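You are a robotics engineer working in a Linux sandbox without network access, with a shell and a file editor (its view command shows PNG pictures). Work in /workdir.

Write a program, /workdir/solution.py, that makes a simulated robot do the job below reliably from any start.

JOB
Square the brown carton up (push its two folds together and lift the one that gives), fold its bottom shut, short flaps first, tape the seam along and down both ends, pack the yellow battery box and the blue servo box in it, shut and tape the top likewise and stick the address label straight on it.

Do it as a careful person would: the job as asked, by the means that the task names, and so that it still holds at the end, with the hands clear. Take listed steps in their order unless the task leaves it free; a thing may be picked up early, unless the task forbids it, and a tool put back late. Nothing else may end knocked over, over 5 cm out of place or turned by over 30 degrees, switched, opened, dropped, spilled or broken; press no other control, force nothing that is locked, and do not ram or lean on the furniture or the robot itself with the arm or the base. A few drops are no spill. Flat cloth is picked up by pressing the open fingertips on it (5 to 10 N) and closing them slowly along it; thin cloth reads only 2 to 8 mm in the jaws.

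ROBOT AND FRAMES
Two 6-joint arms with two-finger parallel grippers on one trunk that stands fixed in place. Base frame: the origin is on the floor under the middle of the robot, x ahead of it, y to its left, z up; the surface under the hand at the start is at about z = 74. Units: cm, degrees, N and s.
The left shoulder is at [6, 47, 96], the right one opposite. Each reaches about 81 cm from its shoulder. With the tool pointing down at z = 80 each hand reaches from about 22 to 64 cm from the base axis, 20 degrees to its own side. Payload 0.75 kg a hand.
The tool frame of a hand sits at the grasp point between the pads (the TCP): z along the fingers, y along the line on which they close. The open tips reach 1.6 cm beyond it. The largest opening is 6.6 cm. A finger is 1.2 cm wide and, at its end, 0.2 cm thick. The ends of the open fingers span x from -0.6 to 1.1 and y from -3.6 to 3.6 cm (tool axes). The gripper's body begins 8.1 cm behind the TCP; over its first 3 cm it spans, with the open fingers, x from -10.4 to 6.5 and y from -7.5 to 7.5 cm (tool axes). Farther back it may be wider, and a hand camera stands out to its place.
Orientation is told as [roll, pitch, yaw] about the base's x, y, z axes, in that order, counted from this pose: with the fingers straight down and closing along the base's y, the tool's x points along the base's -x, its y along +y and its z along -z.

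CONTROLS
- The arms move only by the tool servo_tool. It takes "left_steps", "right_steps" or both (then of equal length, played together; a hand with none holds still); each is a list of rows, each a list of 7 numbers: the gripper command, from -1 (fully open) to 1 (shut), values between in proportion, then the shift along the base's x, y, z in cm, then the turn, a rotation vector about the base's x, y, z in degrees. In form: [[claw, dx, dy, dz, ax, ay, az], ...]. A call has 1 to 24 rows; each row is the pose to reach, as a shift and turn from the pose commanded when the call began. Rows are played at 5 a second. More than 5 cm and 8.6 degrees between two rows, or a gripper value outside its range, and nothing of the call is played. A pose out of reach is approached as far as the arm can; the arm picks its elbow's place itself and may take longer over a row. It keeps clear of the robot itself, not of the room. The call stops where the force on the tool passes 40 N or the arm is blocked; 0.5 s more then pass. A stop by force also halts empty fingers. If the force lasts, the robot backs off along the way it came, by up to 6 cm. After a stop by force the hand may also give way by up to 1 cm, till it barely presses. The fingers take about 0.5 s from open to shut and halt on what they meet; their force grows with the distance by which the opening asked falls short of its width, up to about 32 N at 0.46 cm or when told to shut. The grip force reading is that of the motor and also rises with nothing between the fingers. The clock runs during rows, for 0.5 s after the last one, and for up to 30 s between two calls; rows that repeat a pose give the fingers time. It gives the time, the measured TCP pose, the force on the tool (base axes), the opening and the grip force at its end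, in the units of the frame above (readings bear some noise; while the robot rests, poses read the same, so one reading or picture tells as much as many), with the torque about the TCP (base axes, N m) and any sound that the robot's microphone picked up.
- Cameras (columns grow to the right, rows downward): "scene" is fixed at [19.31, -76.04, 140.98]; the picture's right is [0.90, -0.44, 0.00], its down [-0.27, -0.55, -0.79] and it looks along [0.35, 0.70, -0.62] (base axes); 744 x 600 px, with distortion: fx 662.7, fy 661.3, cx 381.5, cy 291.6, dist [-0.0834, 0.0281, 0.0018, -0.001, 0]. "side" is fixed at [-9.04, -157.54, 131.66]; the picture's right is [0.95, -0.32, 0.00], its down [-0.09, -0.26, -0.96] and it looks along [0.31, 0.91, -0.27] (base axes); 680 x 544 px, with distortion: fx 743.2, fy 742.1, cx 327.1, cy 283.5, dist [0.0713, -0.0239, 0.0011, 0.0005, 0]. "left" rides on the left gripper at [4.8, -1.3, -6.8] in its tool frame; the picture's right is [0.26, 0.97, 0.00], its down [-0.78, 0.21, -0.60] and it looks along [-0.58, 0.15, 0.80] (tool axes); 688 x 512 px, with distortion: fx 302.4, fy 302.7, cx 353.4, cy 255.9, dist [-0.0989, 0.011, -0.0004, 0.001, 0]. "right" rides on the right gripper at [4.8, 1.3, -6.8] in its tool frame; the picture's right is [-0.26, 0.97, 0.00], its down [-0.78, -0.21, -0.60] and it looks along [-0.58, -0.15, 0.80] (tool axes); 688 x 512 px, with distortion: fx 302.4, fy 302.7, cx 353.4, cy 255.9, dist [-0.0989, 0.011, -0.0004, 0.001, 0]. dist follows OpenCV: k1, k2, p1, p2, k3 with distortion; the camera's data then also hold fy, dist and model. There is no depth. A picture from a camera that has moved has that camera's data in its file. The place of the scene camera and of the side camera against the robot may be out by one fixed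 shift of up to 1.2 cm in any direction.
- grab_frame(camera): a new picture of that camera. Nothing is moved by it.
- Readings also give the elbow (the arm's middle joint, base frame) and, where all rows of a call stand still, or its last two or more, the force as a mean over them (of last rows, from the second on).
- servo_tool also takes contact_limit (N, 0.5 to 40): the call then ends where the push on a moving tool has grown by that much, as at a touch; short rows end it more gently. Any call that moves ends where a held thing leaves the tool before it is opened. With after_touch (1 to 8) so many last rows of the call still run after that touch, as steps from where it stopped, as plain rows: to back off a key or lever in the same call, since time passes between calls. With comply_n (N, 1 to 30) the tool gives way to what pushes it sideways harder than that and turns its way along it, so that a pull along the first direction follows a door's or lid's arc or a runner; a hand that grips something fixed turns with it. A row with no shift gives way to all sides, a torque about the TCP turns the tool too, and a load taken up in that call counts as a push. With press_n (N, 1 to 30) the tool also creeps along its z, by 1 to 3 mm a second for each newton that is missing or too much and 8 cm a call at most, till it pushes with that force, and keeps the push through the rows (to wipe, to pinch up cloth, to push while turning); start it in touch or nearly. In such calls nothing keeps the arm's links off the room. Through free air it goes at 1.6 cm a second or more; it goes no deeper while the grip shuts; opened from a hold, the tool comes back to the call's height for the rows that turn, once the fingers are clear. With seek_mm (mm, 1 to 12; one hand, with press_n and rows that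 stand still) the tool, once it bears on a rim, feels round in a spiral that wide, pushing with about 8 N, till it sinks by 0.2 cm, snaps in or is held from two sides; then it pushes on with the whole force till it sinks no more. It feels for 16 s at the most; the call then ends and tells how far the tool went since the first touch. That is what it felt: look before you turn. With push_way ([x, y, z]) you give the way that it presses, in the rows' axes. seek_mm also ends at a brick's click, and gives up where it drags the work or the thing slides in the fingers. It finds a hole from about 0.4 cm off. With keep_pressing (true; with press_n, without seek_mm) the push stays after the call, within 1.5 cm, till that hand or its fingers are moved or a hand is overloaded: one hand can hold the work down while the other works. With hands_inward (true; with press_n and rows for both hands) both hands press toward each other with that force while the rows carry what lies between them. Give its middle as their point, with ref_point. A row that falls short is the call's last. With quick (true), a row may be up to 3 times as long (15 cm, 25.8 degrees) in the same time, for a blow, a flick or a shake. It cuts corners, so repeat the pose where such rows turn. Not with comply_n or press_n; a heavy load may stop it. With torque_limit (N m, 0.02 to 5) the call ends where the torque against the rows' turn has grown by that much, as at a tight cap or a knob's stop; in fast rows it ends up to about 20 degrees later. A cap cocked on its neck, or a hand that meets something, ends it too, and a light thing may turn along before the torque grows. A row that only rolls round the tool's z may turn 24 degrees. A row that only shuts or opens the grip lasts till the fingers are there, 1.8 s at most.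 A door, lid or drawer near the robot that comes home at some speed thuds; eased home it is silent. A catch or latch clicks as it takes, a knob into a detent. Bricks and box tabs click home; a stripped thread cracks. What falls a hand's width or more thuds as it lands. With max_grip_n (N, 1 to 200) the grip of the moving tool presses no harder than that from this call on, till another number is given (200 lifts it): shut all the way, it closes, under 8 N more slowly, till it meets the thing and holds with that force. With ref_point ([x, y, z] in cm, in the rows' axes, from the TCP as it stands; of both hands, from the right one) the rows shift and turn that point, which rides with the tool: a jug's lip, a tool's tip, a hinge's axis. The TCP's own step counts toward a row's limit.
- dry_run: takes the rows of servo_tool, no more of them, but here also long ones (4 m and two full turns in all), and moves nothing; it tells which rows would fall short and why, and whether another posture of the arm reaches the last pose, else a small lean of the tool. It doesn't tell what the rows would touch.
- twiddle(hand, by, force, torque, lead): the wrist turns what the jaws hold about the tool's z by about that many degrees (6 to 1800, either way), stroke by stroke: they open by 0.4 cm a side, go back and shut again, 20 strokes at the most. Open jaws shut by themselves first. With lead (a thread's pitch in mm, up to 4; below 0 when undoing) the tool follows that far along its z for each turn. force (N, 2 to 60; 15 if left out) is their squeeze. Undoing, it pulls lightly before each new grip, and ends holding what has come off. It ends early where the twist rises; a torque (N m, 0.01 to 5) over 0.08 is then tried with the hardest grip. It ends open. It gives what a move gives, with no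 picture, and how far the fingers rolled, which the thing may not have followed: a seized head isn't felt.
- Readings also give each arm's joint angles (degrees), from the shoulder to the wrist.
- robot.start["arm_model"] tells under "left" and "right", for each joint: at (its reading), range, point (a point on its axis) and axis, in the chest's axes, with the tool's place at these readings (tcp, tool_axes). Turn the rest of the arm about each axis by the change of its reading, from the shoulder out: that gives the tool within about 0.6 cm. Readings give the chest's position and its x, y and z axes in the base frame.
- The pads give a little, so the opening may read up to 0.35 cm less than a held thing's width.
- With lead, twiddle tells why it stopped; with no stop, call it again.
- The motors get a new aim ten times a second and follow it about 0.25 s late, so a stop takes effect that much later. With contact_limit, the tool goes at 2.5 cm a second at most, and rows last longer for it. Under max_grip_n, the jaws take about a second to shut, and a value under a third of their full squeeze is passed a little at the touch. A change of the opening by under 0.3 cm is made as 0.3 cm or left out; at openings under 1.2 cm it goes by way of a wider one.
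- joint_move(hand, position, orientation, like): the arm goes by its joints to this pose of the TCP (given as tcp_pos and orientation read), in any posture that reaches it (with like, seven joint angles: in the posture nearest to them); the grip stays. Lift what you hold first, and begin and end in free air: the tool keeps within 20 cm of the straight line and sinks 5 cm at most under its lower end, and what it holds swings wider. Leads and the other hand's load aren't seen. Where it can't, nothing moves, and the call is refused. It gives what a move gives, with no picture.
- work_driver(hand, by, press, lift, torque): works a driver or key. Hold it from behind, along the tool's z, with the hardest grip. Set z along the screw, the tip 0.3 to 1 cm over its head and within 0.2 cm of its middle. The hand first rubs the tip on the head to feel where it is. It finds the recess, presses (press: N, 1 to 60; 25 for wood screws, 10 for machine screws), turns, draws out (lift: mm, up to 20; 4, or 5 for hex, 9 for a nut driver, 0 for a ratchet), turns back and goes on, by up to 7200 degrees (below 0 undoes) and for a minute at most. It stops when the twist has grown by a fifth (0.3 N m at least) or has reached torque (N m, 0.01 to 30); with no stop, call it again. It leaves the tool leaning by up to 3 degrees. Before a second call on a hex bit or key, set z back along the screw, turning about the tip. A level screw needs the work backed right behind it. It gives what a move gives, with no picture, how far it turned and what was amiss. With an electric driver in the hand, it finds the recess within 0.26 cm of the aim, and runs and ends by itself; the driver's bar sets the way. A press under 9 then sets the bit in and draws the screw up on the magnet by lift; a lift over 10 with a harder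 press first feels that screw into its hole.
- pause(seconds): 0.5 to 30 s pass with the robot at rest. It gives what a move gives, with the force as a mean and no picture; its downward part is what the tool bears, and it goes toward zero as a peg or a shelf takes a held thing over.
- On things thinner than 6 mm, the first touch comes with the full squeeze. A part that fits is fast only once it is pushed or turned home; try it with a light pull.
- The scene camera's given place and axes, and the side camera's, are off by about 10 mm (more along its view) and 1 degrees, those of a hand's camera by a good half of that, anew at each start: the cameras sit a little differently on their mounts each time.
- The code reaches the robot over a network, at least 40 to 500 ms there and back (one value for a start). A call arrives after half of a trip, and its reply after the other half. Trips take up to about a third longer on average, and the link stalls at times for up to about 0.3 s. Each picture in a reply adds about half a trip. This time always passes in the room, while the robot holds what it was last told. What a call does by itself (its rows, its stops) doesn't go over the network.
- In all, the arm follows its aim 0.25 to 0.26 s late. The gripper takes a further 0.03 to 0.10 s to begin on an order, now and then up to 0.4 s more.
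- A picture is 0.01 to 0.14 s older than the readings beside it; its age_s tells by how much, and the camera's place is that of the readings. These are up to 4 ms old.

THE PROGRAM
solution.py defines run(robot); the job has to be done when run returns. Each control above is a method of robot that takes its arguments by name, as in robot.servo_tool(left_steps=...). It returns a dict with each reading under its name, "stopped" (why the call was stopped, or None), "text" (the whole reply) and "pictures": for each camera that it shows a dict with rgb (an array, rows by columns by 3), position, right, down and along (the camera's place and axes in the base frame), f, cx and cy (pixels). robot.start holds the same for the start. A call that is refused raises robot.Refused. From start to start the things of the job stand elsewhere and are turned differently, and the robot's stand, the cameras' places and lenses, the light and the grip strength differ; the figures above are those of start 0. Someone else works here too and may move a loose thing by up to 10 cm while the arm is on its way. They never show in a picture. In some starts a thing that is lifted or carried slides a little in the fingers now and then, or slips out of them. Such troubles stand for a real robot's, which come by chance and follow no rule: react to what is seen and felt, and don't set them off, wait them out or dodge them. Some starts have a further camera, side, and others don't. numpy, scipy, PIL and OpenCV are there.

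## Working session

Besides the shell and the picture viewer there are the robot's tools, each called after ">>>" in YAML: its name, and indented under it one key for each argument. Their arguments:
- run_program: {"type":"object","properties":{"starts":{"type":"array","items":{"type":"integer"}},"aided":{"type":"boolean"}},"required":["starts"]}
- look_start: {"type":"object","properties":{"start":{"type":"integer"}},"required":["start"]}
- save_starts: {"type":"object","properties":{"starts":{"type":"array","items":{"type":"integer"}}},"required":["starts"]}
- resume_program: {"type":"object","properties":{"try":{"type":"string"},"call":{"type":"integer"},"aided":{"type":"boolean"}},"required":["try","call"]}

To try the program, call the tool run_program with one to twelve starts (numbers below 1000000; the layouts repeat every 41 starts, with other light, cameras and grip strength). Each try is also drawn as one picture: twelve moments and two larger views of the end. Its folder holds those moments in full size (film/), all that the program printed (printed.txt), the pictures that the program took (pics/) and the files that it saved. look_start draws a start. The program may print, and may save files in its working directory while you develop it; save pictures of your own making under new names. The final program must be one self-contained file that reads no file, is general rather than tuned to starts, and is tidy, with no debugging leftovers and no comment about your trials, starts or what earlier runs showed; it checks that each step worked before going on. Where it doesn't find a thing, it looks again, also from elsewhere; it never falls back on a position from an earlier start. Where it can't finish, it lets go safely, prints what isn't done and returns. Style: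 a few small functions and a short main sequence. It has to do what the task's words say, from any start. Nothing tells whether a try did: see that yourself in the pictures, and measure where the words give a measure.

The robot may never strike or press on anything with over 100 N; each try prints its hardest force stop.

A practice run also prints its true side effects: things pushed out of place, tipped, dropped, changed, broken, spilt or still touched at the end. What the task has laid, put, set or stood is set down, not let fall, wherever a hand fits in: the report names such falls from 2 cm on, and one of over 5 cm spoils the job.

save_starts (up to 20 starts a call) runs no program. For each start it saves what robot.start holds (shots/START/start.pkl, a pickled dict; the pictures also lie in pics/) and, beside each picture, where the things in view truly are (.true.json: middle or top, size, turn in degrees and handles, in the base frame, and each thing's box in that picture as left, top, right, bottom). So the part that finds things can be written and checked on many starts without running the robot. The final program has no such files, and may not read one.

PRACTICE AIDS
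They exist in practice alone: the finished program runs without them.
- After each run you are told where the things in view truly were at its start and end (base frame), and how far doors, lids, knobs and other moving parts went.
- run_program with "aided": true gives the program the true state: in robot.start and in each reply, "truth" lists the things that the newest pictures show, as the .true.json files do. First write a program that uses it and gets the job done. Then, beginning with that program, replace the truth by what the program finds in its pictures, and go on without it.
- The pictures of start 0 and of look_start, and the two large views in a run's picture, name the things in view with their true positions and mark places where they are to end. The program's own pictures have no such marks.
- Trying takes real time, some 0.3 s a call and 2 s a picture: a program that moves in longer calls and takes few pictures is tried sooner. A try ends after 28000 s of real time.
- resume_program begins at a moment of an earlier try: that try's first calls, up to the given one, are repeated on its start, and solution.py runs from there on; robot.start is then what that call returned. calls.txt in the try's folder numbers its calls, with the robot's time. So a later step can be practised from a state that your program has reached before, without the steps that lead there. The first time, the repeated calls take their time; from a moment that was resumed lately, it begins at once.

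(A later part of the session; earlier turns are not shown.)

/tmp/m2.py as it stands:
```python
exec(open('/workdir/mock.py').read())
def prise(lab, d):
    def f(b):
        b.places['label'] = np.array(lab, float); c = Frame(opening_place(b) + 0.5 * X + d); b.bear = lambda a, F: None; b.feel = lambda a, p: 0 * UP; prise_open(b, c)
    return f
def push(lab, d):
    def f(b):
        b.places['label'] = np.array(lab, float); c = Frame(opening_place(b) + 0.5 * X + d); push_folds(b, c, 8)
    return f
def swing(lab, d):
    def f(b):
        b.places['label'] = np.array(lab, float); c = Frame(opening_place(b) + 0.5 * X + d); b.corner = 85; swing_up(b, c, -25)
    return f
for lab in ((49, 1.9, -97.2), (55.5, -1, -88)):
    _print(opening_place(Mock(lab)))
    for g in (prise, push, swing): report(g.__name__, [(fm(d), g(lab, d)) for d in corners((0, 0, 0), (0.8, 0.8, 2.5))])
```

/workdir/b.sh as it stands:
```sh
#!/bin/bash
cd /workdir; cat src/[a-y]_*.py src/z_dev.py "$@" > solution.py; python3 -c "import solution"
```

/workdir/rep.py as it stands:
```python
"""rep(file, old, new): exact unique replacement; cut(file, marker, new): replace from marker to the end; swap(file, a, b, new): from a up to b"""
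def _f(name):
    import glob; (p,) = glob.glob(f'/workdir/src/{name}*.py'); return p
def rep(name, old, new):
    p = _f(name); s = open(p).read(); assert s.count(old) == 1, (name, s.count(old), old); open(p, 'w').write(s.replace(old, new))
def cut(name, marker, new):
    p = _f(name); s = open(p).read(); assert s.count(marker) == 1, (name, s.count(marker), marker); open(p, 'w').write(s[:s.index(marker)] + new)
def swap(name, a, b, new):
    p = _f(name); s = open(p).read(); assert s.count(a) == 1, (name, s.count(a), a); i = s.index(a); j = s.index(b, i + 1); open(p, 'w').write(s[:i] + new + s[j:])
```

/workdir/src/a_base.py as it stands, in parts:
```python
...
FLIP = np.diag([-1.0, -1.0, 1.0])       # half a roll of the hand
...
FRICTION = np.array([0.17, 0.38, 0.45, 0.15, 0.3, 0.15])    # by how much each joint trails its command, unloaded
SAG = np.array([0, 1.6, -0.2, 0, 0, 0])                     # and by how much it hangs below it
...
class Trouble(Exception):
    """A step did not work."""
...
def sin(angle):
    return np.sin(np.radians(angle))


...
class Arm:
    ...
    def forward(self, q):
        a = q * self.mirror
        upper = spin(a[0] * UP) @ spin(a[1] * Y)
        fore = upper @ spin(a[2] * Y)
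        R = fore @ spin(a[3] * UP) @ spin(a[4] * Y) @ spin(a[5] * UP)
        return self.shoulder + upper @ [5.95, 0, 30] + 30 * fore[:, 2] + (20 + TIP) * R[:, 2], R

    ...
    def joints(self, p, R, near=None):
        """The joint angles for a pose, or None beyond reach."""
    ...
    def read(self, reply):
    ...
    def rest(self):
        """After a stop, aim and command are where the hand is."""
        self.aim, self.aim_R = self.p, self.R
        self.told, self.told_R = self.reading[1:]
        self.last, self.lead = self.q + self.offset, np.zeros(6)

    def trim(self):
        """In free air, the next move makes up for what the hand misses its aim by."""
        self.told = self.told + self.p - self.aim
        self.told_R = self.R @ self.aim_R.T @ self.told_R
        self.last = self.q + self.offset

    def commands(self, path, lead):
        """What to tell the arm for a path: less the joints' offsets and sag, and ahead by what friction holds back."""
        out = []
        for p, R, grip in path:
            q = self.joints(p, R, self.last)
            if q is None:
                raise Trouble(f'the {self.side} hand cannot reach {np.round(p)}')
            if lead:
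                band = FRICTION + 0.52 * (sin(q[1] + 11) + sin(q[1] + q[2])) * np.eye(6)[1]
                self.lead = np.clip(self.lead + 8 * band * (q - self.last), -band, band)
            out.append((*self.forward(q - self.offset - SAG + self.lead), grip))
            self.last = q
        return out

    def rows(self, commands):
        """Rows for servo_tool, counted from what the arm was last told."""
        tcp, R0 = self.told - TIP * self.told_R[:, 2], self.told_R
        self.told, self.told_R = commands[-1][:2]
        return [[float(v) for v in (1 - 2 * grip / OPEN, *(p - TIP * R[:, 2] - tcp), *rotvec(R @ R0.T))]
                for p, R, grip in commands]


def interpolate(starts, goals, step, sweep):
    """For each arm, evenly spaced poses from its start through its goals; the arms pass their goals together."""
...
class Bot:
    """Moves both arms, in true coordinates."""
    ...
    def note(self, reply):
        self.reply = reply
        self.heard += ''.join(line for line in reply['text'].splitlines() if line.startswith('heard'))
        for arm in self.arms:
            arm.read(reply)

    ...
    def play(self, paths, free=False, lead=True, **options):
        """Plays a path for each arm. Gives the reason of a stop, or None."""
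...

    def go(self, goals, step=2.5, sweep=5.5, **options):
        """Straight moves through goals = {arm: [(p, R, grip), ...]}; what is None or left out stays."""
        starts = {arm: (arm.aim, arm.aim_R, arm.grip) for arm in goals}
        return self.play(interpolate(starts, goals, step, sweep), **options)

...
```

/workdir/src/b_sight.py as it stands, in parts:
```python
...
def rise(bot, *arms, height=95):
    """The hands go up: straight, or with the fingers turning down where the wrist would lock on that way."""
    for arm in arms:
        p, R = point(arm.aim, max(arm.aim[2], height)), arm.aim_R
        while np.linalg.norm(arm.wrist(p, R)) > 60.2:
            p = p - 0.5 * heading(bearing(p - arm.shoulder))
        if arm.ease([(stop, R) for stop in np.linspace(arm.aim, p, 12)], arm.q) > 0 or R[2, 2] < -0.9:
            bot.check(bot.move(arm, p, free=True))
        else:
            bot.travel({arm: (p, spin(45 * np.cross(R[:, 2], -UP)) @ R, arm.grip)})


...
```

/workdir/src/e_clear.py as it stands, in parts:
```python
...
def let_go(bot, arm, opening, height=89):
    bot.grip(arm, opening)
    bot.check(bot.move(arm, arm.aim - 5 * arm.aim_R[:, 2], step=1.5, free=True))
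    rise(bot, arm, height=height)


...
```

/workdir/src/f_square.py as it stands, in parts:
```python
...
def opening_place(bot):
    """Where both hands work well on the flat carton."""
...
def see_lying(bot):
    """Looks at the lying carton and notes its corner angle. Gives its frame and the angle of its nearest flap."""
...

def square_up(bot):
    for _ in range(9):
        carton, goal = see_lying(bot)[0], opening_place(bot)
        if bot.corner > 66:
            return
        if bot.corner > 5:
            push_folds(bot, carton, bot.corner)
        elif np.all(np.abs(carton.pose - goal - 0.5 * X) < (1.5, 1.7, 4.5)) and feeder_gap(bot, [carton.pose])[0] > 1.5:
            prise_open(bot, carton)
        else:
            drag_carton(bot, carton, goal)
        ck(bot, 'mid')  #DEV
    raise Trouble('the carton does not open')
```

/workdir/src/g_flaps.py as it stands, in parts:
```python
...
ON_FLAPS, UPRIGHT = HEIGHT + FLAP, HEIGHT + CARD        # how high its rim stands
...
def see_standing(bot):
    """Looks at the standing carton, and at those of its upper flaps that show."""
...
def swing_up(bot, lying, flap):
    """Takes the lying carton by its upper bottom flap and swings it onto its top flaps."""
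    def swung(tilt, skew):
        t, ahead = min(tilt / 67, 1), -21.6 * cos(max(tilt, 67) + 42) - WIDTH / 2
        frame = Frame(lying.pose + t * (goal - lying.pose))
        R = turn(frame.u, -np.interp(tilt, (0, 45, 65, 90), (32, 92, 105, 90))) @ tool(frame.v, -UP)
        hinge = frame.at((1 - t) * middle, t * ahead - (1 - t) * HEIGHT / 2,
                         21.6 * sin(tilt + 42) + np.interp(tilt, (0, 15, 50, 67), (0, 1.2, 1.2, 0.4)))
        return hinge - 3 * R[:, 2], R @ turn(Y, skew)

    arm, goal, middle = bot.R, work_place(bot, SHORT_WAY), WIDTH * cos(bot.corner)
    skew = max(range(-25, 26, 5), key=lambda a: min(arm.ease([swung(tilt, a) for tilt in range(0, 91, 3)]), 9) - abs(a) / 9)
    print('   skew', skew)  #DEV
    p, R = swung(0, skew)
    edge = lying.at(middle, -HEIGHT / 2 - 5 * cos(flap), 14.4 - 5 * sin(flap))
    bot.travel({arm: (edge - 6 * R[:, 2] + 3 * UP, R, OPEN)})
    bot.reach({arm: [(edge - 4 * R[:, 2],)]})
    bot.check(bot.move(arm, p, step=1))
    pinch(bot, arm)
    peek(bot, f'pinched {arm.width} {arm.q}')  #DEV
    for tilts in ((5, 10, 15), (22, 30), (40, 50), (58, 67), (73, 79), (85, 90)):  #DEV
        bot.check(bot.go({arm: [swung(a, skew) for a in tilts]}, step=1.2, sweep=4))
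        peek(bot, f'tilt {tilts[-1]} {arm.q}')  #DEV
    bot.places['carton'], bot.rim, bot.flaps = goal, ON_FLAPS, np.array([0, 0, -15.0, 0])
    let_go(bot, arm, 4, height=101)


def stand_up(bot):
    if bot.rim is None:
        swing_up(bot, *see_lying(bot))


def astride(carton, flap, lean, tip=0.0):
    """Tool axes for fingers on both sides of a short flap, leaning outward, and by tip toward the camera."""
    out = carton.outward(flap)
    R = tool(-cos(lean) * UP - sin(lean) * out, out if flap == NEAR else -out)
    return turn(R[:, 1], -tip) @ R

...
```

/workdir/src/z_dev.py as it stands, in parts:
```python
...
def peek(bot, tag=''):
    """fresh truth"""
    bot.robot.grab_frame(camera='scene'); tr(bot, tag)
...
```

```bash
cd /workdir; cat src/h_tape.py
```

```text
# ---------------------------------------------------------------- taping

ROLLER = np.array([14.15, -5.05, 2.9])      # on the gun
ROLL = np.concatenate([ring((3.3, 0.9), 3.8, 5.4), ring((3.3, 0.9), 5.4, 5.3), ring((3.3, 0.9), 5.4, 0.5)[[6, 9, 10]]])
SEAT = np.array([45, -5, 0, 0, 0.0])        # the lifted gun swings in the fingers till it rests on the hand


def in_hand(seat, points):
    """The gun's axes and these points of it in the tool's frame; seat: its swing, its twist and its shift."""
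    axes = FLIP @ DOWN @ turn(Y, seat[0]) @ turn(X, seat[1])
    return axes, (points - (-6.1, -1.7, 2) + seat[2:]) @ axes.T - 2.1 * UP


def see_seat(bot):
    """Looks how the gun sits in the right hand."""
    view = photo(bot, bot.R)
    keep('hang', [view])  #DEV
    p, R = view.hand
    seat, score = fit([view], lambda x: np.array([p + in_hand(seat, ROLL)[1] @ R.T for seat in x]), SEAT,
                      (4, 3, 0.7, 0.15, 0.4), 4000, 0.3)
    print('   seat', seat, round(score, 2))  #DEV
    if score < 0.5 or bot.R.width < 1.6:
        raise Trouble('the gun does not sit in the hand as it should')
    return seat


def swinging(gun, angle):
    """The hand's pose when the gun is lifted by that angle with its front end on the table."""
    return (gun.at(*GUN_GRIP) + 20 * (1 - cos(angle)) * gun.u + 20 * sin(angle) * UP,
            turn(UP, gun.pose[2]) @ DOWN @ FLIP)


def lift_gun(bot):
    """The right hand lifts the gun in a light grip, so that it swings into its seat, and again if it slips out."""
    for _ in range(3):
        try:
            gun = grip_gun(bot, 180, 12)
            bot.check(bot.go({bot.R: [swinging(gun, a) for a in (15, 30, 45, 55)]}, step=1.2))
            bot.grip(bot.R, SHUT)
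            bot.check(bot.move(bot.R, bot.R.aim + 13 * UP, free=True))
            return
        except Trouble as trouble:
            print(trouble)
            failed(bot)  #DEV
            withdraw(bot, bot.R)
    raise Trouble('the gun does not stay in the fingers')


def lay_gun(bot):
    gun = Frame(bot.parking['gun'])
    p, R = swinging(gun, 50)
    bot.travel({bot.R: (p + 14 * UP, R, SHUT)})
    bot.reach({bot.R: [(p + 3 * UP,)]})
    bot.check(bot.go({bot.R: [swinging(gun, a) for a in (45, 30, 15, 2)]}, step=0.8))
    let_go(bot, bot.R, 4.6)
    bot.places['gun'] = gun.pose


def rolling(carton, seat, u, up, tilt, v=0.0, skew=0.0):
    """The hand's pose when the gun's roller is at this place from the middle of the seam, its handle tilted up."""
    axes, roller = in_hand(seat, ROLLER)
    R = turn(UP, skew) @ turn(carton.v, tilt) @ np.column_stack([carton.u, UP, -carton.v]) @ axes.T
    return carton.at(u, v, carton.rim + CARD + up) - R @ roller, R, SHUT


def run_tape(bot, carton):
    """Rolls a strip up the far end, along the seam and down the near end, and cuts it."""
    def roll(*stops, step=0.6):
        """Tells whether tape was heard to come off the roll."""
        bot.heard = ''
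        for stop in stops:  #DEV
            bot.check(bot.go({R: [rolling(carton, seat, *stop)]}, step=step, sweep=3))
            gt(bot, '')  #DEV
        return 'rip' in bot.heard

    L, R = bot.arms
    bot.carton = carton  #DEV
    bot.travel({R: rolling(carton, SEAT, 15, 7, 78, -12)})
    bot.reach({R: [rolling(carton, SEAT, 15, 5, 78)]})
    seat = see_seat(bot)
    bot.seat = seat  #DEV
    for u in (8.4, 7.6, 6.8):
        bot.reach({R: [rolling(carton, seat, 14.5, -4.5, 78)]}, step=1.5)
        if roll((u, -4.5, 78), (u - 0.3, -3.5, 78), (u - 0.3, -1.5, 78), (u, 0.3, 78)):
            break
        roll((14.5, 0, 78))
    else:
        raise Trouble('the tape does not take hold')
    roll((9.4, 1.6, 78), (8.4, 1.2, 78))
    if not roll((8.4, -1, 78), (0.5, -1, 75)):
        raise Trouble('no tape comes off along the seam')
    bot.taped, bot.flaps[[RIGHT, LEFT]] = True, 90
    bot.check(bot.go({L: [holding_down(carton, *stop) for stop in ((*HOLD, 1), (-4, 5, 1), (-1, 5.2, 1), (-1, 5.2, -3))]},
                     step=0.7))
    gt(bot, 'L aside')  #DEV
    roll((-5, -0.8, 72), (-11, -0.8, 72), (-12.5, 0.7, 72), (-13.5, 0.7, 60), (-14, 0.7, 45), (-14, 0.5, 28), step=1)
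    roll((-14, -1.2, 28, 0.9, 5), (-11.5, -1.3, 28, 0.9, 5))
    for u, *askew in ((-9.7, 0.9, 5), (-9.1, 0.9, 5), (-9.1, 2.5, 16), (-8.5, 1.7, 11)):
        if roll((u, -1.3, 28, *askew)):     # pushed against the wall, the gun gives sideways in the fingers
            break
    end = -3.6 if carton.rim == ON_FLAPS else -2.7
    roll((u, -1.8, 28, *askew), (u + 0.2, end, 28, *askew))
    roll((-14, end, 28, *askew), (-17.5, -1, 40), (-17.5, 5, 60), step=1)
    roll((-5, 8, 78, -20), step=2.5)


def see_tape(bot, carton):
    """How far down both ends the strip runs unbroken from the middle of the seam; below 0 it ends before the rim."""
    half = np.r_[0:9.3:0.25, 11.3:18.4:0.25]
    along, v = np.meshgrid(np.r_[-half[::-1], half], (-5, -4.5, -4, 4, 4.5, 5, -1, -0.5, 0, 0.5, 1))
    down = np.abs(along) - LENGTH / 2 - CARD
    points = (carton.at(0, 0, carton.rim + CARD) + v[..., None] * carton.v - np.maximum(down, 0)[..., None] * UP
              + np.clip(along, -LENGTH / 2 - CARD, LENGTH / 2 + CARD)[..., None] * carton.u)
    contrast = 0
    make_way(bot, bot.R)
    for end in (1, -1):
        view, = look(bot, bot.R, carton.at(end * LENGTH / 2, 0, carton.rim - 1), 23 - 2 * end,
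                     0.3 * carton.v - (1.05 * end + 0.15) * carton.u - UP)
        cv2.imwrite(f'{bot.robot.calls}_leg{end}.png', view.rgb[..., ::-1])  #DEV
        colour = np.log(view.sample(cv2.GaussianBlur(view.rgb, (0, 0), 1), points) + 8.0)
        warmth = colour[..., 0] - colour[..., 2]
        step = ndimage.median_filter(np.median(warmth[6:], 0) - np.median(warmth[:6], 0), 5)
        contrast = np.maximum(contrast, step * (end * along[0] > -LENGTH / 2))
    print('   tape', contrast[::5], [down[0, (contrast < 0.12) & (along[0] * end > 0)].min(initial=8).round(1) for end in (1, -1)])  #DEV
    return down[0, contrast < 0.12].min(initial=8)


def shut_and_tape(bot):
    if not bot.taped and min(bot.flaps) > 80:
        bot.flaps[[RIGHT, LEFT]] = 50       # let go before they were taped, they have sprung back
    if bot.L.busy: bot.flaps[[RIGHT, LEFT]] = 89  #DEV
    carton = shut_long_flaps(bot)
    ck(bot, 'mid')  #DEV
    lift_gun(bot)
    try:
        run_tape(bot, carton)
    except Trouble:
        bot.R.rest()
        bot.move(bot.R, point(bot.R.aim, 112) - 4 * carton.v, step=1.5, free=True)
        raise
    finally:
        lay_gun(bot)
    withdraw(bot, bot.L)
    carton = see_standing(bot)
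    leg = see_tape(bot, carton)
    if leg < 3.5:
        bot.taped = leg > -9
        raise Trouble('the tape does not run along the seam and down both ends')
```

```bash
cd /workdir; grep -n "press_n\|lead=\|feels" src/*.py | cut -c1-150; grep -n "def prise_open" -A3 src/f_square.py | head -5; grep -c hold_flat src/f_square.py
```

```text
src/a_base.py:279:    def play(self, paths, free=False, lead=True, **options):
src/a_base.py:281:        feels = 'press_n' in options
src/a_base.py:282:        commands = {arm: arm.commands(path, lead and not feels) for arm, path in paths.items()}
src/a_base.py:290:            if why or feels:
120:def prise_open(bot, carton):
121-    """Lifts the left fold while the lower layer is pinned down, so that the walls keep a little apart."""
122-    L, R = bot.arms
123-    bot.travel({R: (carton.at(12.5, -12, 8), blade(carton.v, 40) @ FLIP, 4)}, like=np.array([30, 0, 160, 0, -40, 90]))
3
```

```bash
cd /workdir; python3 - <<'E'
exec(open('/workdir/rep.py').read())
swap('a', "    def play(self, paths, free=False", "    def go(self, goals", '''    def play(self, paths, free=False, **options):
        """Plays a path for each arm. Gives the reason of a stop, or None."""
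        commands = interpolate({arm: (arm.told, arm.told_R, arm.grip) for arm in paths},
                               {arm: arm.commands(path) for arm, path in paths.items()}, 4.5, 8)
        for arm, path in paths.items():
            arm.aim, arm.aim_R, arm.grip = path[-1]
        for i in range(0, max(map(len, commands.values())), 24):
            rows = {arm.side + '_steps': arm.rows(c[i:i + 24]) for arm, c in commands.items()}
            self.note(self.robot.servo_tool(**rows, **options))
            why = self.reply['stopped']
            if why or 'out of reach' in self.reply['text']:
                self.recover(self.arms if why else paths, paths)
                return why or 'out of reach'
        if free:
            for arm in paths:
                arm.trim()
        return None

    def recover(self, stopped, moving):
        """A stop takes the commands back to where the hands are; a hand that held the carton down presses again."""
        holds = {arm: [(arm.aim, arm.aim_R)] for arm in stopped if arm.busy and arm not in moving}
        for arm in stopped:
            arm.rest()
        if holds:
            self.go(holds, step=0.7)

''')
swap('a', "    def commands(self, path, lead):", "    def rows(self, commands)", '''    def commands(self, path):
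        """What to tell the arm for a path: less the joints' offsets and sag, and ahead by what friction holds back."""
        out = []
        for p, R, grip in path:
            q = self.joints(p, R, self.last)
            if q is None:
                raise Trouble(f'the {self.side} hand cannot reach {np.round(p)}')
            band = FRICTION + 0.52 * (sin(q[1] + 11) + sin(q[1] + q[2])) * np.eye(6)[1]
            self.lead = np.clip(self.lead + 8 * band * (q - self.last), -band, band)
            out.append((*self.forward(q - self.offset - SAG + self.lead), grip))
            self.last = q
        return out

''')
rep('b', "np.linspace(arm.aim, p, 12)], arm.q) > 0 or", "np.linspace(arm.aim, p, 12)], arm.q) > 5 or")
rep('g', '''    bot.places['carton'], bot.rim, bot.flaps = goal, ON_FLAPS, np.array([0, 0, -15.0, 0])
    let_go(bot, arm, 4, height=101)
''', '''    let_go(bot, arm, 4, height=101)
''')
rep('g', '''    peek(bot, f'pinched {arm.width} {arm.q}')  #DEV
''', '''    peek(bot, f'pinched {arm.width} {arm.q}')  #DEV
    bot.places['carton'], bot.rim, bot.flaps = goal, ON_FLAPS, np.array([0, 0, -15.0, 0])
''')
rep('g', '''    if bot.rim is None:
        swing_up(bot, *see_lying(bot))
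''', '''    if bot.rim is None:
        square_up(bot)
        swing_up(bot, *see_lying(bot))
    try:
        see_standing(bot)
    except Trouble:
        bot.places['carton'], bot.rim = opening_place(bot), None
        raise
''')
E
sed -n '/^def locate/,/^def confirm/p' src/e_clear.py; sed -n '/^def look/,/^def rise/p' src/b_sight.py
```

```text
def locate(bot, name, finder=None):
    """Looks for a thing where it was last seen, and else all over the table."""
    finder = finder or FINDERS[name]
    places = [(arm, xy) for arm in bot.arms for xy in SWEEP[arm.side] if not arm.busy]
    if bot.places.get(name) is not None:
        xy = bot.places[name][:2]
        places.sort(key=lambda place: np.linalg.norm(place[1] - xy))
        places.insert(0, (bot.L if xy[1] > 6 else bot.R, xy))
    for arm, xy in places:
        make_way(bot, arm)
        pose = finder(look(bot, arm, point(xy, TABLE + 2), 32 if name in ('gun', 'carton') else 27))
        if pose is not None:
            versus(name, pose, bot.places.get(name))  #DEV
            bot.places[name] = pose
            return Frame(pose)
    raise Trouble(f'the {name} thing is not to be seen')


def confirm(bot, arm, shape, frame):
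def look(bot, arm, target, distance, *sights):
    """Pictures of the target from that distance, looking about along each sight. The hand starts high and empty."""
    views, mirror = [], np.array([1, arm.mirror[0], 1])
    for sight in sights or [-UP]:
        options = []
        for lean, roll in itertools.product((0, 0.2, 0.4, 0.7), range(0, 360, 20)):
            way = unit(unit(sight) + lean * heading(bearing(target - arm.shoulder)))
            R = turn(way, roll) @ tool(way, Y) @ tool(SIGHT * mirror, Y).T
            p = target - distance * way - R @ (CAMERA * mirror)
            q, hand = arm.joints(p, R), hand_points(p, R)
            free = np.all((hand[:, 0] < 60) & ((hand[:, 0] > 20) | (hand[:, 2] > 93)))
            if free and arm.slack(p, R) > 6 and q[4] > 15 and abs(q[3]) < 100:
                options.append((np.abs(q - arm.q).sum() + 500 * lean, p, R))
        if options:
            _, p, R = min(options, key=lambda o: o[0])
            bot.travel({arm: (p, R, OPEN)})
            bot.pause()
            views.append(photo(bot, arm))
    if not views:
        raise Trouble('there is no place to look from')
    keep('look', views)  #DEV
    return views


def rise(bot, *arms, height=95):
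```

```bash
cd /workdir; python3 - <<'E'
exec(open('/workdir/rep.py').read())
rep('g', '''        square_up(bot)
        swing_up(bot, *see_lying(bot))
''', '''        swing_up(bot, *square_up(bot))
''')
rep('f', '''def square_up(bot):
    for _ in range(9):
        carton, goal = see_lying(bot)[0], opening_place(bot)
        if bot.corner > 66:
            return
''', '''def square_up(bot):
    """Gives what see_lying gives, once the carton is square."""
    for _ in range(9):
        (carton, flap), goal = see_lying(bot), opening_place(bot)
        if bot.corner > 66:
            return carton, flap
''')
E
echo 'def run(robot):
    main(robot, last=5, tries=3)' > /tmp/e5.py; ./b.sh /tmp/e5.py; python3 /tmp/m2.py | grep -v "l guard"
```

```text
[ 35.8  -14.75 -48.75]
## prise
## push
## swing
   swing_up:1344 r step 9 @(0.8 -0.8 -2.5) q(55 -11 143 -84 18 5)
[ 37.06 -11.6  -56.24]
## prise
## push
## swing
   swing_up:1344 r step 9 @(-0.8 0.8 2.5) q(59 -6 136 -74 18 -1)
```

>>> run_program:
  starts: [209,212,216,139]
  aided: true

```text
start 209: the program ran to its end; ended at 1087 s after 504 calls; force stops 0; side effects: none; picture: runs/121_start209/film.png
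truly, at the start (base frame, cm): brown carton middle [43.7, -8.9, 74.2], turned -113.0 degrees; yellow battery box middle [39.3, 13.7, 75.7], turned -6.0 degrees; brown carton inside top [40.1, -7.3, 81.3], turned -113.0 degrees; blue servo box middle [28.8, 7.0, 75.4], turned -92.0 degrees; address label middle [53.8, 13.1, 81.5], turned -98.0 degrees; brown carton back bottom flap middle [30.7, -18.5, 75.1], turned to 0.0 degrees (shut 90.0, open 0.0); brown carton front bottom flap middle [36.2, -5.6, 74.2], turned to 0.0 degrees (shut 90.0, open 0.0); brown carton back wall middle [38.1, -21.7, 75.1], turned to 178.0 degrees (shut 90.0, open 0.0); brown carton left bottom flap middle [37.8, -3.0, 74.8], turned to 0.0 degrees (shut 90.0, open 0.0); brown carton right bottom flap middle [29.8, -21.4, 74.4], turned to -0.0 degrees (shut 90.0, open 0.0); brown carton left wall middle [44.9, -6.1, 74.8], turned to 2.0 degrees (shut 90.0, open 0.0); brown carton right wall middle [36.9, -24.5, 74.4], turned to 2.0 degrees (shut 90.0, open 0.0); brown carton back top flap middle [45.6, -24.9, 75.1], turned to 0.0 degrees (shut 90.0, open 0.0); brown carton front top flap middle [51.2, -12.1, 74.2], turned to 0.0 degrees (shut 90.0, open 0.0); brown carton left top flap middle [52.0, -9.2, 74.8], turned to 0.0 degrees (shut 90.0, open 0.0); brown carton right top flap middle [44.0, -27.5, 74.4], turned to -0.0 degrees (shut 90.0, open 0.0)
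truly, at the end (base frame, cm): brown carton middle [38.1, -10.7, 74.5], turned -28.0 degrees; yellow battery box middle [47.6, -43.2, 75.7], turned -161.0 degrees; brown carton inside top [36.3, -13.9, 81.8], turned -28.0 degrees; blue servo box middle [34.3, -43.3, 75.4], turned -96.0 degrees; address label middle [53.8, 13.1, 81.5], turned -98.0 degrees; brown carton left bottom flap middle [31.7, -16.0, 76.4], turned to -0.1 degrees (shut 90.0, open 0.0); brown carton back bottom flap middle [46.7, -23.8, 79.4], turned to -27.4 degrees (shut 90.0, open 0.0); brown carton front bottom flap middle [34.3, -17.9, 74.8], turned to 0.3 degrees (shut 90.0, open 0.0); brown carton left wall middle [35.3, -9.2, 76.1], turned to 10.2 degrees (shut 90.0, open 0.0); brown carton back wall middle [50.3, -17.0, 77.5], turned to 169.8 degrees (shut 90.0, open 0.0); brown carton right bottom flap middle [49.6, -25.4, 75.7], turned to -7.3 degrees (shut 90.0, open 0.0); brown carton left top flap middle [38.9, -2.3, 75.8], turned to -0.8 degrees (shut 90.0, open 0.0); brown carton front top flap middle [41.9, -3.5, 74.3], turned to 1.7 degrees (shut 90.0, open 0.0); brown carton back top flap middle [54.1, -9.8, 77.2], turned to -0.2 degrees (shut 90.0, open 0.0); brown carton right top flap middle [56.7, -11.6, 75.6], turned to 0.6 degrees (shut 90.0, open 0.0); carton leaflet middle [71.5, -25.2, 87.3], turned -95.0 degrees
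truly, parts that move: brown carton back bottom flap turns from 90 (shut) to 0 (open) degrees: 0 at the start, -54.8 to 0 on the way, -27.4 at the end; brown carton front bottom flap turns from 90 (shut) to 0 (open) degrees: 0 at the start, 0 to 1.6 on the way, 0.3 at the end; brown carton back wall turns from 90 (shut) to 0 (open) degrees: 178 at the start, 145.8 to 178 on the way, 169.8 at the end; brown carton left bottom flap turns from 90 (shut) to 0 (open) degrees: 0 at the start, -0.8 to 0 on the way, -0.1 at the end; brown carton right bottom flap turns from 90 (shut) to 0 (open) degrees: -0 at the start, -26.8 to 7.7 on the way, -7.3 at the end; brown carton left wall turns from 90 (shut) to 0 (open) degrees: 2 at the start, 2 to 34.2 on the way, 10.2 at the end; brown carton right wall turns from 90 (shut) to 0 (open) degrees: 2 at the start, 2 to 34.1 on the way, 10.2 at the end; brown carton back top flap turns from 90 (shut) to 0 (open) degrees: 0 at the start, -3.4 to 3.5 on the way, -0.2 at the end

start 212: the program ran to its end; ended at 1024 s after 471 calls; force stops 0; side effects: none; picture: runs/121_start212/film.png
truly, at the start (base frame, cm): brown carton middle [37.3, -9.8, 74.2], turned -95.0 degrees; yellow battery box middle [46.1, 11.9, 75.7], turned -40.0 degrees; brown carton inside top [33.3, -9.5, 81.3], turned -95.0 degrees; blue servo box middle [33.7, 9.5, 75.4], turned 92.0 degrees; address label middle [57.6, 6.7, 81.5], turned -86.0 degrees; brown carton left bottom flap middle [29.8, -6.2, 74.8], turned to 0.0 degrees (shut 90.0, open 0.0); brown carton left wall middle [37.5, -6.8, 74.8], turned to 2.0 degrees (shut 90.0, open 0.0); brown carton front bottom flap middle [29.2, -9.2, 74.2], turned to 0.0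 degrees (shut 90.0, open 0.0); brown carton back bottom flap middle [28.0, -23.1, 75.1], turned to 0.0 degrees (shut 90.0, open 0.0); brown carton left top flap middle [45.3, -7.5, 74.8], turned to 0.0 degrees (shut 90.0, open 0.0); brown carton back wall middle [36.1, -23.8, 75.1], turned to 178.0 degrees (shut 90.0, open 0.0); brown carton right bottom flap middle [28.2, -26.1, 74.4], turned to -0.0 degrees (shut 90.0, open 0.0); label feeder middle [60.2, 6.9, 77.7], turned -86.0 degrees; brown carton front top flap middle [45.4, -10.5, 74.2], turned to 0.0 degrees (shut 90.0, open 0.0); brown carton right wall middle [35.9, -26.8, 74.4], turned to 2.0 degrees (shut 90.0, open 0.0); brown carton back top flap middle [44.2, -24.4, 75.1], turned to 0.0 degrees (shut 90.0, open 0.0)
truly, at the end (base frame, cm): brown carton middle [30.1, -14.9, 85.6], turned -55.0 degrees; yellow battery box middle [47.8, -42.9, 75.7], turned -160.0 degrees; brown carton inside top [36.0, -10.7, 89.6], turned -55.0 degrees; blue servo box middle [35.0, -42.9, 75.4], turned 85.0 degrees; address label middle [57.6, 6.7, 81.5], turned -86.0 degrees; brown carton front bottom flap middle [30.1, -14.9, 93.8], turned to -0.8 degrees (shut 90.0, open 0.0); brown carton left bottom flap middle [32.1, -5.6, 88.8], turned to 106.1 degrees (shut 90.0, open 0.0); brown carton back bottom flap middle [42.9, -6.7, 93.7], turned to -13.2 degrees (shut 90.0, open 0.0); brown carton left wall middle [30.3, -2.7, 85.6], turned to 87.1 degrees (shut 90.0, open 0.0); brown carton right bottom flap middle [40.2, -16.4, 88.8], turned to 106.5 degrees (shut 90.0, open 0.0); brown carton back wall middle [42.2, -7.1, 85.6], turned to 92.9 degrees (shut 90.0, open 0.0); brown carton right wall middle [42.1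, -19.3, 85.6], turned to 87.1 degrees (shut 90.0, open 0.0); brown carton left top flap middle [30.3, -2.7, 77.9], turned to -1.0 degrees (shut 90.0, open 0.0); brown carton front top flap middle [30.2, -14.9, 77.5], turned to 0.5 degrees (shut 90.0, open 0.0); brown carton back top flap middle [42.2, -7.1, 77.5], turned to 0.3 degrees (shut 90.0, open 0.0); brown carton right top flap middle [42.0, -19.3, 77.9], turned to 1.0 degrees (shut 90.0, open 0.0)
truly, parts that move: brown carton left bottom flap turns from 90 (shut) to 0 (open) degrees: 0 at the start, 0 to 169.3 on the way, 106.1 at the end; brown carton left wall turns from 90 (shut) to 0 (open) degrees: 2 at the start, 2 to 135 on the way, 87.1 at the end; brown carton front bottom flap turns from 90 (shut) to 0 (open) degrees: 0 at the start, -0.8 to 0.1 on the way, -0.8 at the end; brown carton back bottom flap turns from 90 (shut) to 0 (open) degrees: 0 at the start, -48.4 to 0 on the way, -13.2 at the end; brown carton left top flap turns from 90 (shut) to 0 (open) degrees: 0 at the start, -1.6 to 0 on the way, -1 at the end; brown carton back wall turns from 90 (shut) to 0 (open) degrees: 178 at the start, 45 to 178 on the way, 92.9 at the end; brown carton right bottom flap turns from 90 (shut) to 0 (open) degrees: -0 at the start, -4.2 to 170 on the way, 106.5 at the end; brown carton front top flap turns from 90 (shut) to 0 (open) degrees: 0 at the start, 0 to 2.3 on the way, 0.5 at the end

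start 216: the program ran to its end; ended at 1307 s after 676 calls; force stops 0; side effects: parcel right bottom is still touched; parcel back bottom is still touched; picture: runs/121_start216/film.png
truly, at the start (base frame, cm): brown carton middle [37.4, -12.0, 74.2], turned -93.0 degrees; yellow battery box middle [48.5, 8.2, 75.7], turned -40.0 degrees; brown carton inside top [33.4, -11.8, 81.3], turned -93.0 degrees; blue servo box middle [35.8, 4.8, 75.4], turned 81.0 degrees; address label middle [63.4, 8.4, 81.5], turned -90.0 degrees; brown carton back wall middle [36.6, -26.0, 75.1], turned to 178.0 degrees (shut 90.0, open 0.0); brown carton back bottom flap middle [28.5, -25.6, 75.1], turned to 0.0 degrees (shut 90.0, open 0.0); brown carton right wall middle [36.5, -29.0, 74.4], turned to 2.0 degrees (shut 90.0, open 0.0); brown carton back top flap middle [44.8, -26.5, 75.1], turned to 0.0 degrees (shut 90.0, open 0.0); brown carton right bottom flap middle [28.8, -28.6, 74.4], turned to -0.0 degrees (shut 90.0, open 0.0); brown carton left wall middle [37.6, -9.0, 74.8], turned to 2.0 degrees (shut 90.0, open 0.0); brown carton right top flap middle [44.2, -29.4, 74.4], turned to -0.0 degrees (shut 90.0, open 0.0); brown carton front bottom flap middle [29.3, -11.6, 74.2], turned to 0.0 degrees (shut 90.0, open 0.0); brown carton left bottom flap middle [29.8, -8.6, 74.8], turned to 0.0 degrees (shut 90.0, open 0.0); brown carton front top flap middle [45.5, -12.5, 74.2], turned to 0.0 degrees (shut 90.0, open 0.0); brown carton left top flap middle [45.3, -9.5, 74.8], turned to 0.0 degrees (shut 90.0, open 0.0)
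truly, at the end (base frame, cm): brown carton middle [48.2, -59.9, 88.4], turned -155.0 degrees; yellow battery box middle [45.0, -38.2, 75.7], turned -110.0 degrees; brown carton inside top [50.9, -64.0, 94.9], turned -155.0 degrees; blue servo box middle [32.6, -46.8, 75.4], turned 104.0 degrees; address label middle [63.4, 8.4, 81.5], turned -90.0 degrees; brown carton back bottom flap middle [38.9, -68.8, 99.0], turned to -53.9 degrees (shut 90.0, open 0.0); brown carton right bottom flap middle [33.1, -65.1, 97.8], turned to -8.8 degrees (shut 90.0, open 0.0); brown carton back wall middle [38.3, -69.3, 91.8], turned to 161.8 degrees (shut 90.0, open 0.0); brown carton right wall middle [34.1, -68.7, 91.1], turned to 18.2 degrees (shut 90.0, open 0.0); brown carton front bottom flap middle [47.5, -56.5, 95.7], turned to 1.1 degrees (shut 90.0, open 0.0); brown carton right top flap middle [34.9, -72.1, 84.2], turned to 1.3 degrees (shut 90.0, open 0.0); brown carton left bottom flap middle [51.7, -57.3, 96.1], turned to -1.1 degrees (shut 90.0, open 0.0); brown carton left wall middle [52.4, -60.5, 89.1], turned to 18.2 degrees (shut 90.0, open 0.0); brown carton front top flap middle [48.9, -63.3, 81.0], turned to -1.2 degrees (shut 90.0, open 0.0); brown carton left top flap middle [53.1, -63.9, 82.1], turned to -1.4 degrees (shut 90.0, open 0.0); red tape gun middle [46.4, -74.7, 76.9], turned 48.0 degrees
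truly, parts that move: brown carton back wall turns from 90 (shut) to 0 (open) degrees: 178 at the start, 145.5 to 178 on the way, 161.8 at the end; brown carton back bottom flap turns from 90 (shut) to 0 (open) degrees: 0 at the start, -77.7 to 0 on the way, -53.9 at the end; brown carton right wall turns from 90 (shut) to 0 (open) degrees: 2 at the start, 2 to 34.4 on the way, 18.2 at the end; brown carton back top flap turns from 90 (shut) to 0 (open) degrees: 0 at the start, -4.2 to 0.2 on the way, -1.1 at the end; brown carton right bottom flap turns from 90 (shut) to 0 (open) degrees: -0 at the start, -18.9 to 8.7 on the way, -8.8 at the end; brown carton left wall turns from 90 (shut) to 0 (open) degrees: 2 at the start, 2 to 34.5 on the way, 18.2 at the end; brown carton right top flap turns from 90 (shut) to 0 (open) degrees: -0 at the start, -1.5 to 2.1 on the way, 1.3 at the end; brown carton front bottom flap turns from 90 (shut) to 0 (open) degrees: 0 at the start, 0 to 1.3 on the way, 1.1 at the end

start 139: the program ran to its end; ended at 970 s after 407 calls; force stops 0; side effects: none; picture: runs/121_start139/film.png
truly, at the start (base frame, cm): brown carton middle [49.7, -18.3, 74.2], turned -101.0 degrees; yellow battery box middle [35.3, -0.9, 75.7], turned -176.0 degrees; brown carton inside top [45.8, -17.5, 81.3], turned -101.0 degrees; blue servo box middle [35.6, 8.6, 75.4], turned -177.0 degrees; address label middle [48.7, 1.2, 81.5], turned -98.0 degrees; label feeder middle [51.2, 0.9, 77.7], turned -98.0 degrees; brown carton back bottom flap middle [39.1, -30.5, 75.1], turned to 0.0 degrees (shut 90.0, open 0.0); brown carton front bottom flap middle [41.7, -16.7, 74.2], turned to 0.0 degrees (shut 90.0, open 0.0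); brown carton left bottom flap middle [42.7, -13.9, 74.8], turned to 0.0 degrees (shut 90.0, open 0.0); brown carton right bottom flap middle [39.0, -33.5, 74.4], turned to -0.0 degrees (shut 90.0, open 0.0); brown carton back wall middle [47.1, -32.0, 75.1], turned to 178.0 degrees (shut 90.0, open 0.0); brown carton left wall middle [50.3, -15.3, 74.8], turned to 2.0 degrees (shut 90.0, open 0.0); brown carton right wall middle [46.6, -35.0, 74.4], turned to 2.0 degrees (shut 90.0, open 0.0); brown carton back top flap middle [55.1, -33.5, 75.1], turned to 0.0 degrees (shut 90.0, open 0.0); brown carton left top flap middle [57.9, -16.7, 74.8], turned to 0.0 degrees (shut 90.0, open 0.0); brown carton front top flap middle [57.7, -19.8, 74.2], turned to 0.0 degrees (shut 90.0, open 0.0)
truly, at the end (base frame, cm): brown carton middle [29.9, -16.0, 85.6], turned -56.0 degrees; yellow battery box middle [47.4, -48.8, 75.7], turned -165.0 degrees; brown carton inside top [35.9, -12.0, 89.6], turned -56.0 degrees; blue servo box middle [35.3, -51.7, 75.4], turned 98.0 degrees; address label middle [48.7, 1.2, 81.5], turned -98.0 degrees; brown carton front bottom flap middle [30.0, -16.0, 93.8], turned to 1.1 degrees (shut 90.0, open 0.0); brown carton left bottom flap middle [32.2, -6.8, 89.0], turned to 102.9 degrees (shut 90.0, open 0.0); brown carton back bottom flap middle [43.0, -8.1, 93.7], turned to -15.0 degrees (shut 90.0, open 0.0); brown carton left wall middle [30.4, -3.9, 85.6], turned to 87.2 degrees (shut 90.0, open 0.0); brown carton right bottom flap middle [39.9, -17.8, 89.0], turned to 102.8 degrees (shut 90.0, open 0.0); brown carton back wall middle [42.2, -8.6, 85.6], turned to 92.8 degrees (shut 90.0, open 0.0); brown carton right wall middle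 [41.7, -20.8, 85.6], turned to 87.2 degrees (shut 90.0, open 0.0); brown carton left top flap middle [30.4, -3.9, 77.9], turned to 1.3 degrees (shut 90.0, open 0.0); brown carton front top flap middle [30.0, -16.0, 77.5], turned to 0.9 degrees (shut 90.0, open 0.0); brown carton back top flap middle [42.2, -8.6, 77.5], turned to 0.2 degrees (shut 90.0, open 0.0); brown carton right top flap middle [41.7, -20.7, 77.9], turned to 1.1 degrees (shut 90.0, open 0.0)
truly, parts that move: brown carton back bottom flap turns from 90 (shut) to 0 (open) degrees: 0 at the start, -65.1 to 0 on the way, -15 at the end; brown carton front bottom flap turns from 90 (shut) to 0 (open) degrees: 0 at the start, 0 to 1.4 on the way, 1.1 at the end; brown carton left bottom flap turns from 90 (shut) to 0 (open) degrees: 0 at the start, -0.9 to 172 on the way, 102.9 at the end; brown carton right bottom flap turns from 90 (shut) to 0 (open) degrees: -0 at the start, -6.3 to 169.6 on the way, 102.8 at the end; brown carton back wall turns from 90 (shut) to 0 (open) degrees: 178 at the start, 45 to 178 on the way, 92.8 at the end; brown carton left wall turns from 90 (shut) to 0 (open) degrees: 2 at the start, 2 to 135 on the way, 87.2 at the end; brown carton right wall turns from 90 (shut) to 0 (open) degrees: 2 at the start, 2 to 135 on the way, 87.2 at the end; brown carton back top flap turns from 90 (shut) to 0 (open) degrees: 0 at the start, -4.4 to 0.3 on the way, 0.2 at the end
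```

```bash
cd /workdir; python3 s.py; for d in runs/121_*; do grep -E '\] (at edge|flap 55|pinned|held|out) |confirm' $d/log.txt | head -7 | cut -c1-190; done
```

```text
### 121_start139 END
  s3 MOVED? carton [ 36.52 -14.77 -49.46] [ 45.44 -19.62 -64.11]
   drags 2 prises 1 pushes 1 creases 2 snaps 0 standing 0.76  confirm 0.95  tape
### 121_start209 GAVE UP
  s3 the right hand cannot reach [34. -1. 87.] <- go play commands [287]
  s3 MOVED? carton [ 34.45   9.98 -90.74] [ 36.05 -12.72 -18.11]
  s3 the carton thing is not to be seen <- square_up see_lying locate [485]
  s3 a pose is out of reach <- push_folds meet_folds travel [497]
   drags 2 prises 2 pushes 1 creases 0 snaps 0   confirm 0.64  tape
### 121_start212 END
  s3 ![264]  heard: thud
  s3 the right hand cannot reach [36. -2. 87.] <- go play commands [283]
  s3 MOVED? carton [ 36.86   9.92 -90.62] [ 36.65 -12.57 -23.77]
   drags 2 prises 1 pushes 2 creases 2 snaps 0 standing 0.73  confirm 0.91  tape
### 121_start216 GAVE UP
  s3 the right hand cannot reach [31.  0. 87.] <- go play commands [314]
  s3 MOVED? carton [ 32.12  11.56 -91.38] [ 40.86 -13.03 -25.15]
  s3 MOVED? carton [ 39.16  -7.79 -58.23] [ 43.93 -13.55 -46.18]
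  s3 the carton thing is not to be seen <- square_up see_lying locate [619]
  s3 the carton thing is not to be seen <- square_up see_lying locate [672]
   drags 3 prises 3 pushes 1 creases 0 snaps 0   confirm 0.93  tape
   confirm [ 0.6  -0.9   0.11] 0.95
[185] at edge L(0.4 -2.1 1.0) lag(-1.4 0.1 -2.9) F(-1 1 15) R(13.8 -9.8 2.0) lag(-0.2 0.1 0.1) F(-1 -14 12) lw=2 C(37.4 -15.7 74.2) -48 t0
[193] flap 55 L(0.5 -1.9 1.0) lag(-1.5 -0.1 -2.9) F(-1 1 14) R(13.7 -6.6 7.7) lag(-0.1 0.5 0.8) F(2 -5 -12) bbf=-55 lw=2 C(37.6 -15.6 74.2) -47 t0
[201] pinned L(0.5 -1.9 1.0) lag(-1.5 -0.1 -2.9) F(2 0 13) R(16.6 -8.7 0.6) lag(0.0 -0.4 -0.6) F(-2 -8 18) bbf=-26 lw=2 C(37.6 -15.6 74.2) -47 t0
[229] held L(-0.0 -2.4 1.0) lag(-0.9 0.3 -2.7) F(-18 5 20) R(17.0 -8.5 0.5) lag(-0.4 -0.6 -0.6) F(2 -2 10) bbf=-27 lw=2 C(38.2 -16.3 74.2) -47 t0
[231] out L(-0.0 -3.7 1.3) lag(-0.9 1.6 -3.0) F(-0 -4 13) R(15.9 -13.7 2.6) lag(0.7 -0.1 0.2) F(-5 11 -13) bbf=-46 ftf=2 ltf=-1 lw=2 rbf=8 C(36.6 -19.1 74.5) -59 t2
   confirm [ 0.16 -0.57 -0.08] 0.64
[213] at edge L(3.0 -2.1 1.0) lag(-1.0 0.1 -2.0) F(-5 0 13) R(13.0 -9.9 1.9) lag(0.0 0.2 0.1) F(2 -14 10) btf=-2 lw=2 lsr=7 C(39.4 -8.4 74.2) -61 t0
[221] flap 55 L(3.1 -1.8 1.0) lag(-1.1 -0.2 -2.0) F(-3 0 12) R(13.3 -6.7 7.5) lag(-0.2 0.5 0.9) F(-0 -6 -8) bbf=-53 btf=-2 lw=2 lsr=7 C(39.6 -8.3 74.2) -60 t0
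[229] pinned L(3.1 -1.8 1.0) lag(-1.1 -0.2 -2.0) F(-0 0 10) R(16.0 -8.8 0.5) lag(0.0 -0.4 -0.6) F(1 -10 16) bbf=-26 btf=-2 lw=2 lsr=7 C(39.6 -8.3 74.2) -60 t0
[256] held L(3.1 -2.0 1.0) lag(-0.5 -0.1 -1.6) F(-14 -0 16) R(16.2 -8.4 0.4) lag(-0.1 -0.7 -0.5) F(1 -4 13) bbf=-27 btf=-2 fbf=1 lw=2 lsr=7 C(39.7 -8.5 74.2) -59 t0
[258] out L(3.5 -3.4 1.4) lag(-1.0 1.2 -2.0) F(-1 -5 12) R(15.7 -13.6 2.7) lag(0.4 -0.3 0.1) F(-5 10 -14) bbf=-45 btf=-1 fbf=1 ftf=2 ltf=-2 lw=2 lsr=7 rbf=7 C(38.1 -11.3 74.5) -71 t2
   confirm [ 0.17 -0.51  0.38] 0.71
   confirm [ 0.33 -0.63  0.28] 0.91
[210] at edge L(3.0 -1.8 1.1) lag(-1.0 -0.2 -1.8) F(-7 0 12) R(13.3 -9.7 2.1) lag(-0.0 0.2 0.1) F(2 -12 10) lw=2 C(39.8 -8.2 74.2) -61 t0
[218] flap 55 L(3.2 -1.5 1.1) lag(-1.2 -0.5 -1.8) F(-3 1 11) R(13.5 -6.7 7.5) lag(-0.2 0.8 1.1) F(1 -4 -13) bbf=-48 lw=2 C(40.1 -8.1 74.2) -59 t0
[224] pinned L(3.2 -1.5 1.1) lag(-1.2 -0.5 -1.8) F(-3 2 11) R(16.3 -8.8 0.7) lag(-0.0 -0.2 -0.4) F(0 -10 14) bbf=-22 lw=2 C(40.1 -8.1 74.2) -59 t0
[252] held L(3.3 -2.2 1.1) lag(-0.6 0.2 -1.8) F(-17 -1 15) R(16.5 -8.4 0.6) lag(-0.2 -0.5 -0.3) F(2 -3 7) bbf=-24 lw=2 C(40.2 -8.8 74.2) -57 t0
[254] out L(3.8 -3.9 1.4) lag(-1.0 1.9 -2.2) F(-1 -7 10) R(15.8 -13.3 2.8) lag(0.5 -0.4 0.0) F(-4 11 -13) bbf=-40 ftf=2 ltf=-1 lw=2 rbf=8 C(38.8 -11.4 74.5) -69 t2
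   confirm [ 0.38 -0.74  0.06] 0.93
[233] at edge L(3.1 -2.0 0.9) lag(-1.1 0.0 -2.4) F(-6 0 14) R(13.2 -9.6 2.0) lag(0.1 0.1 -0.0) F(1 -8 4) bbf=-1 lw=2 C(39.3 -8.7 74.2) -60 t0
[241] flap 55 L(3.2 -1.7 0.9) lag(-1.2 -0.3 -2.4) F(-2 1 11) R(13.5 -6.4 7.5) lag(-0.2 0.4 0.8) F(1 -4 -12) bbf=-53 lw=2 C(39.6 -8.7 74.2) -59 t0
[249] pinned L(3.2 -1.7 0.9) lag(-1.2 -0.3 -2.4) F(-1 1 12) R(16.3 -8.7 0.4) lag(0.1 -0.4 -0.6) F(0 -7 14) bbf=-24 lw=2 C(39.6 -8.7 74.2) -58 t0
[282] held L(3.4 -1.9 0.8) lag(-0.6 -0.1 -1.8) F(-15 -1 15) R(16.4 -8.4 0.3) lag(-0.1 -0.6 -0.5) F(2 -4 10) bbf=-24 lw=2 C(39.6 -8.8 74.2) -58 t0
[284] out L(3.8 -3.8 1.3) lag(-1.0 1.8 -2.3) F(2 -6 11) R(16.0 -13.4 2.7) lag(0.3 -0.3 0.1) F(-5 13 -14) bbf=-42 btf=-2 ftf=3 ltf=-2 lw=2 rbf=9 rtf=2 C(37.6 -11.4 74.5) -68 t3
   confirm [ 0.03 -0.09  0.45] 0.99
```

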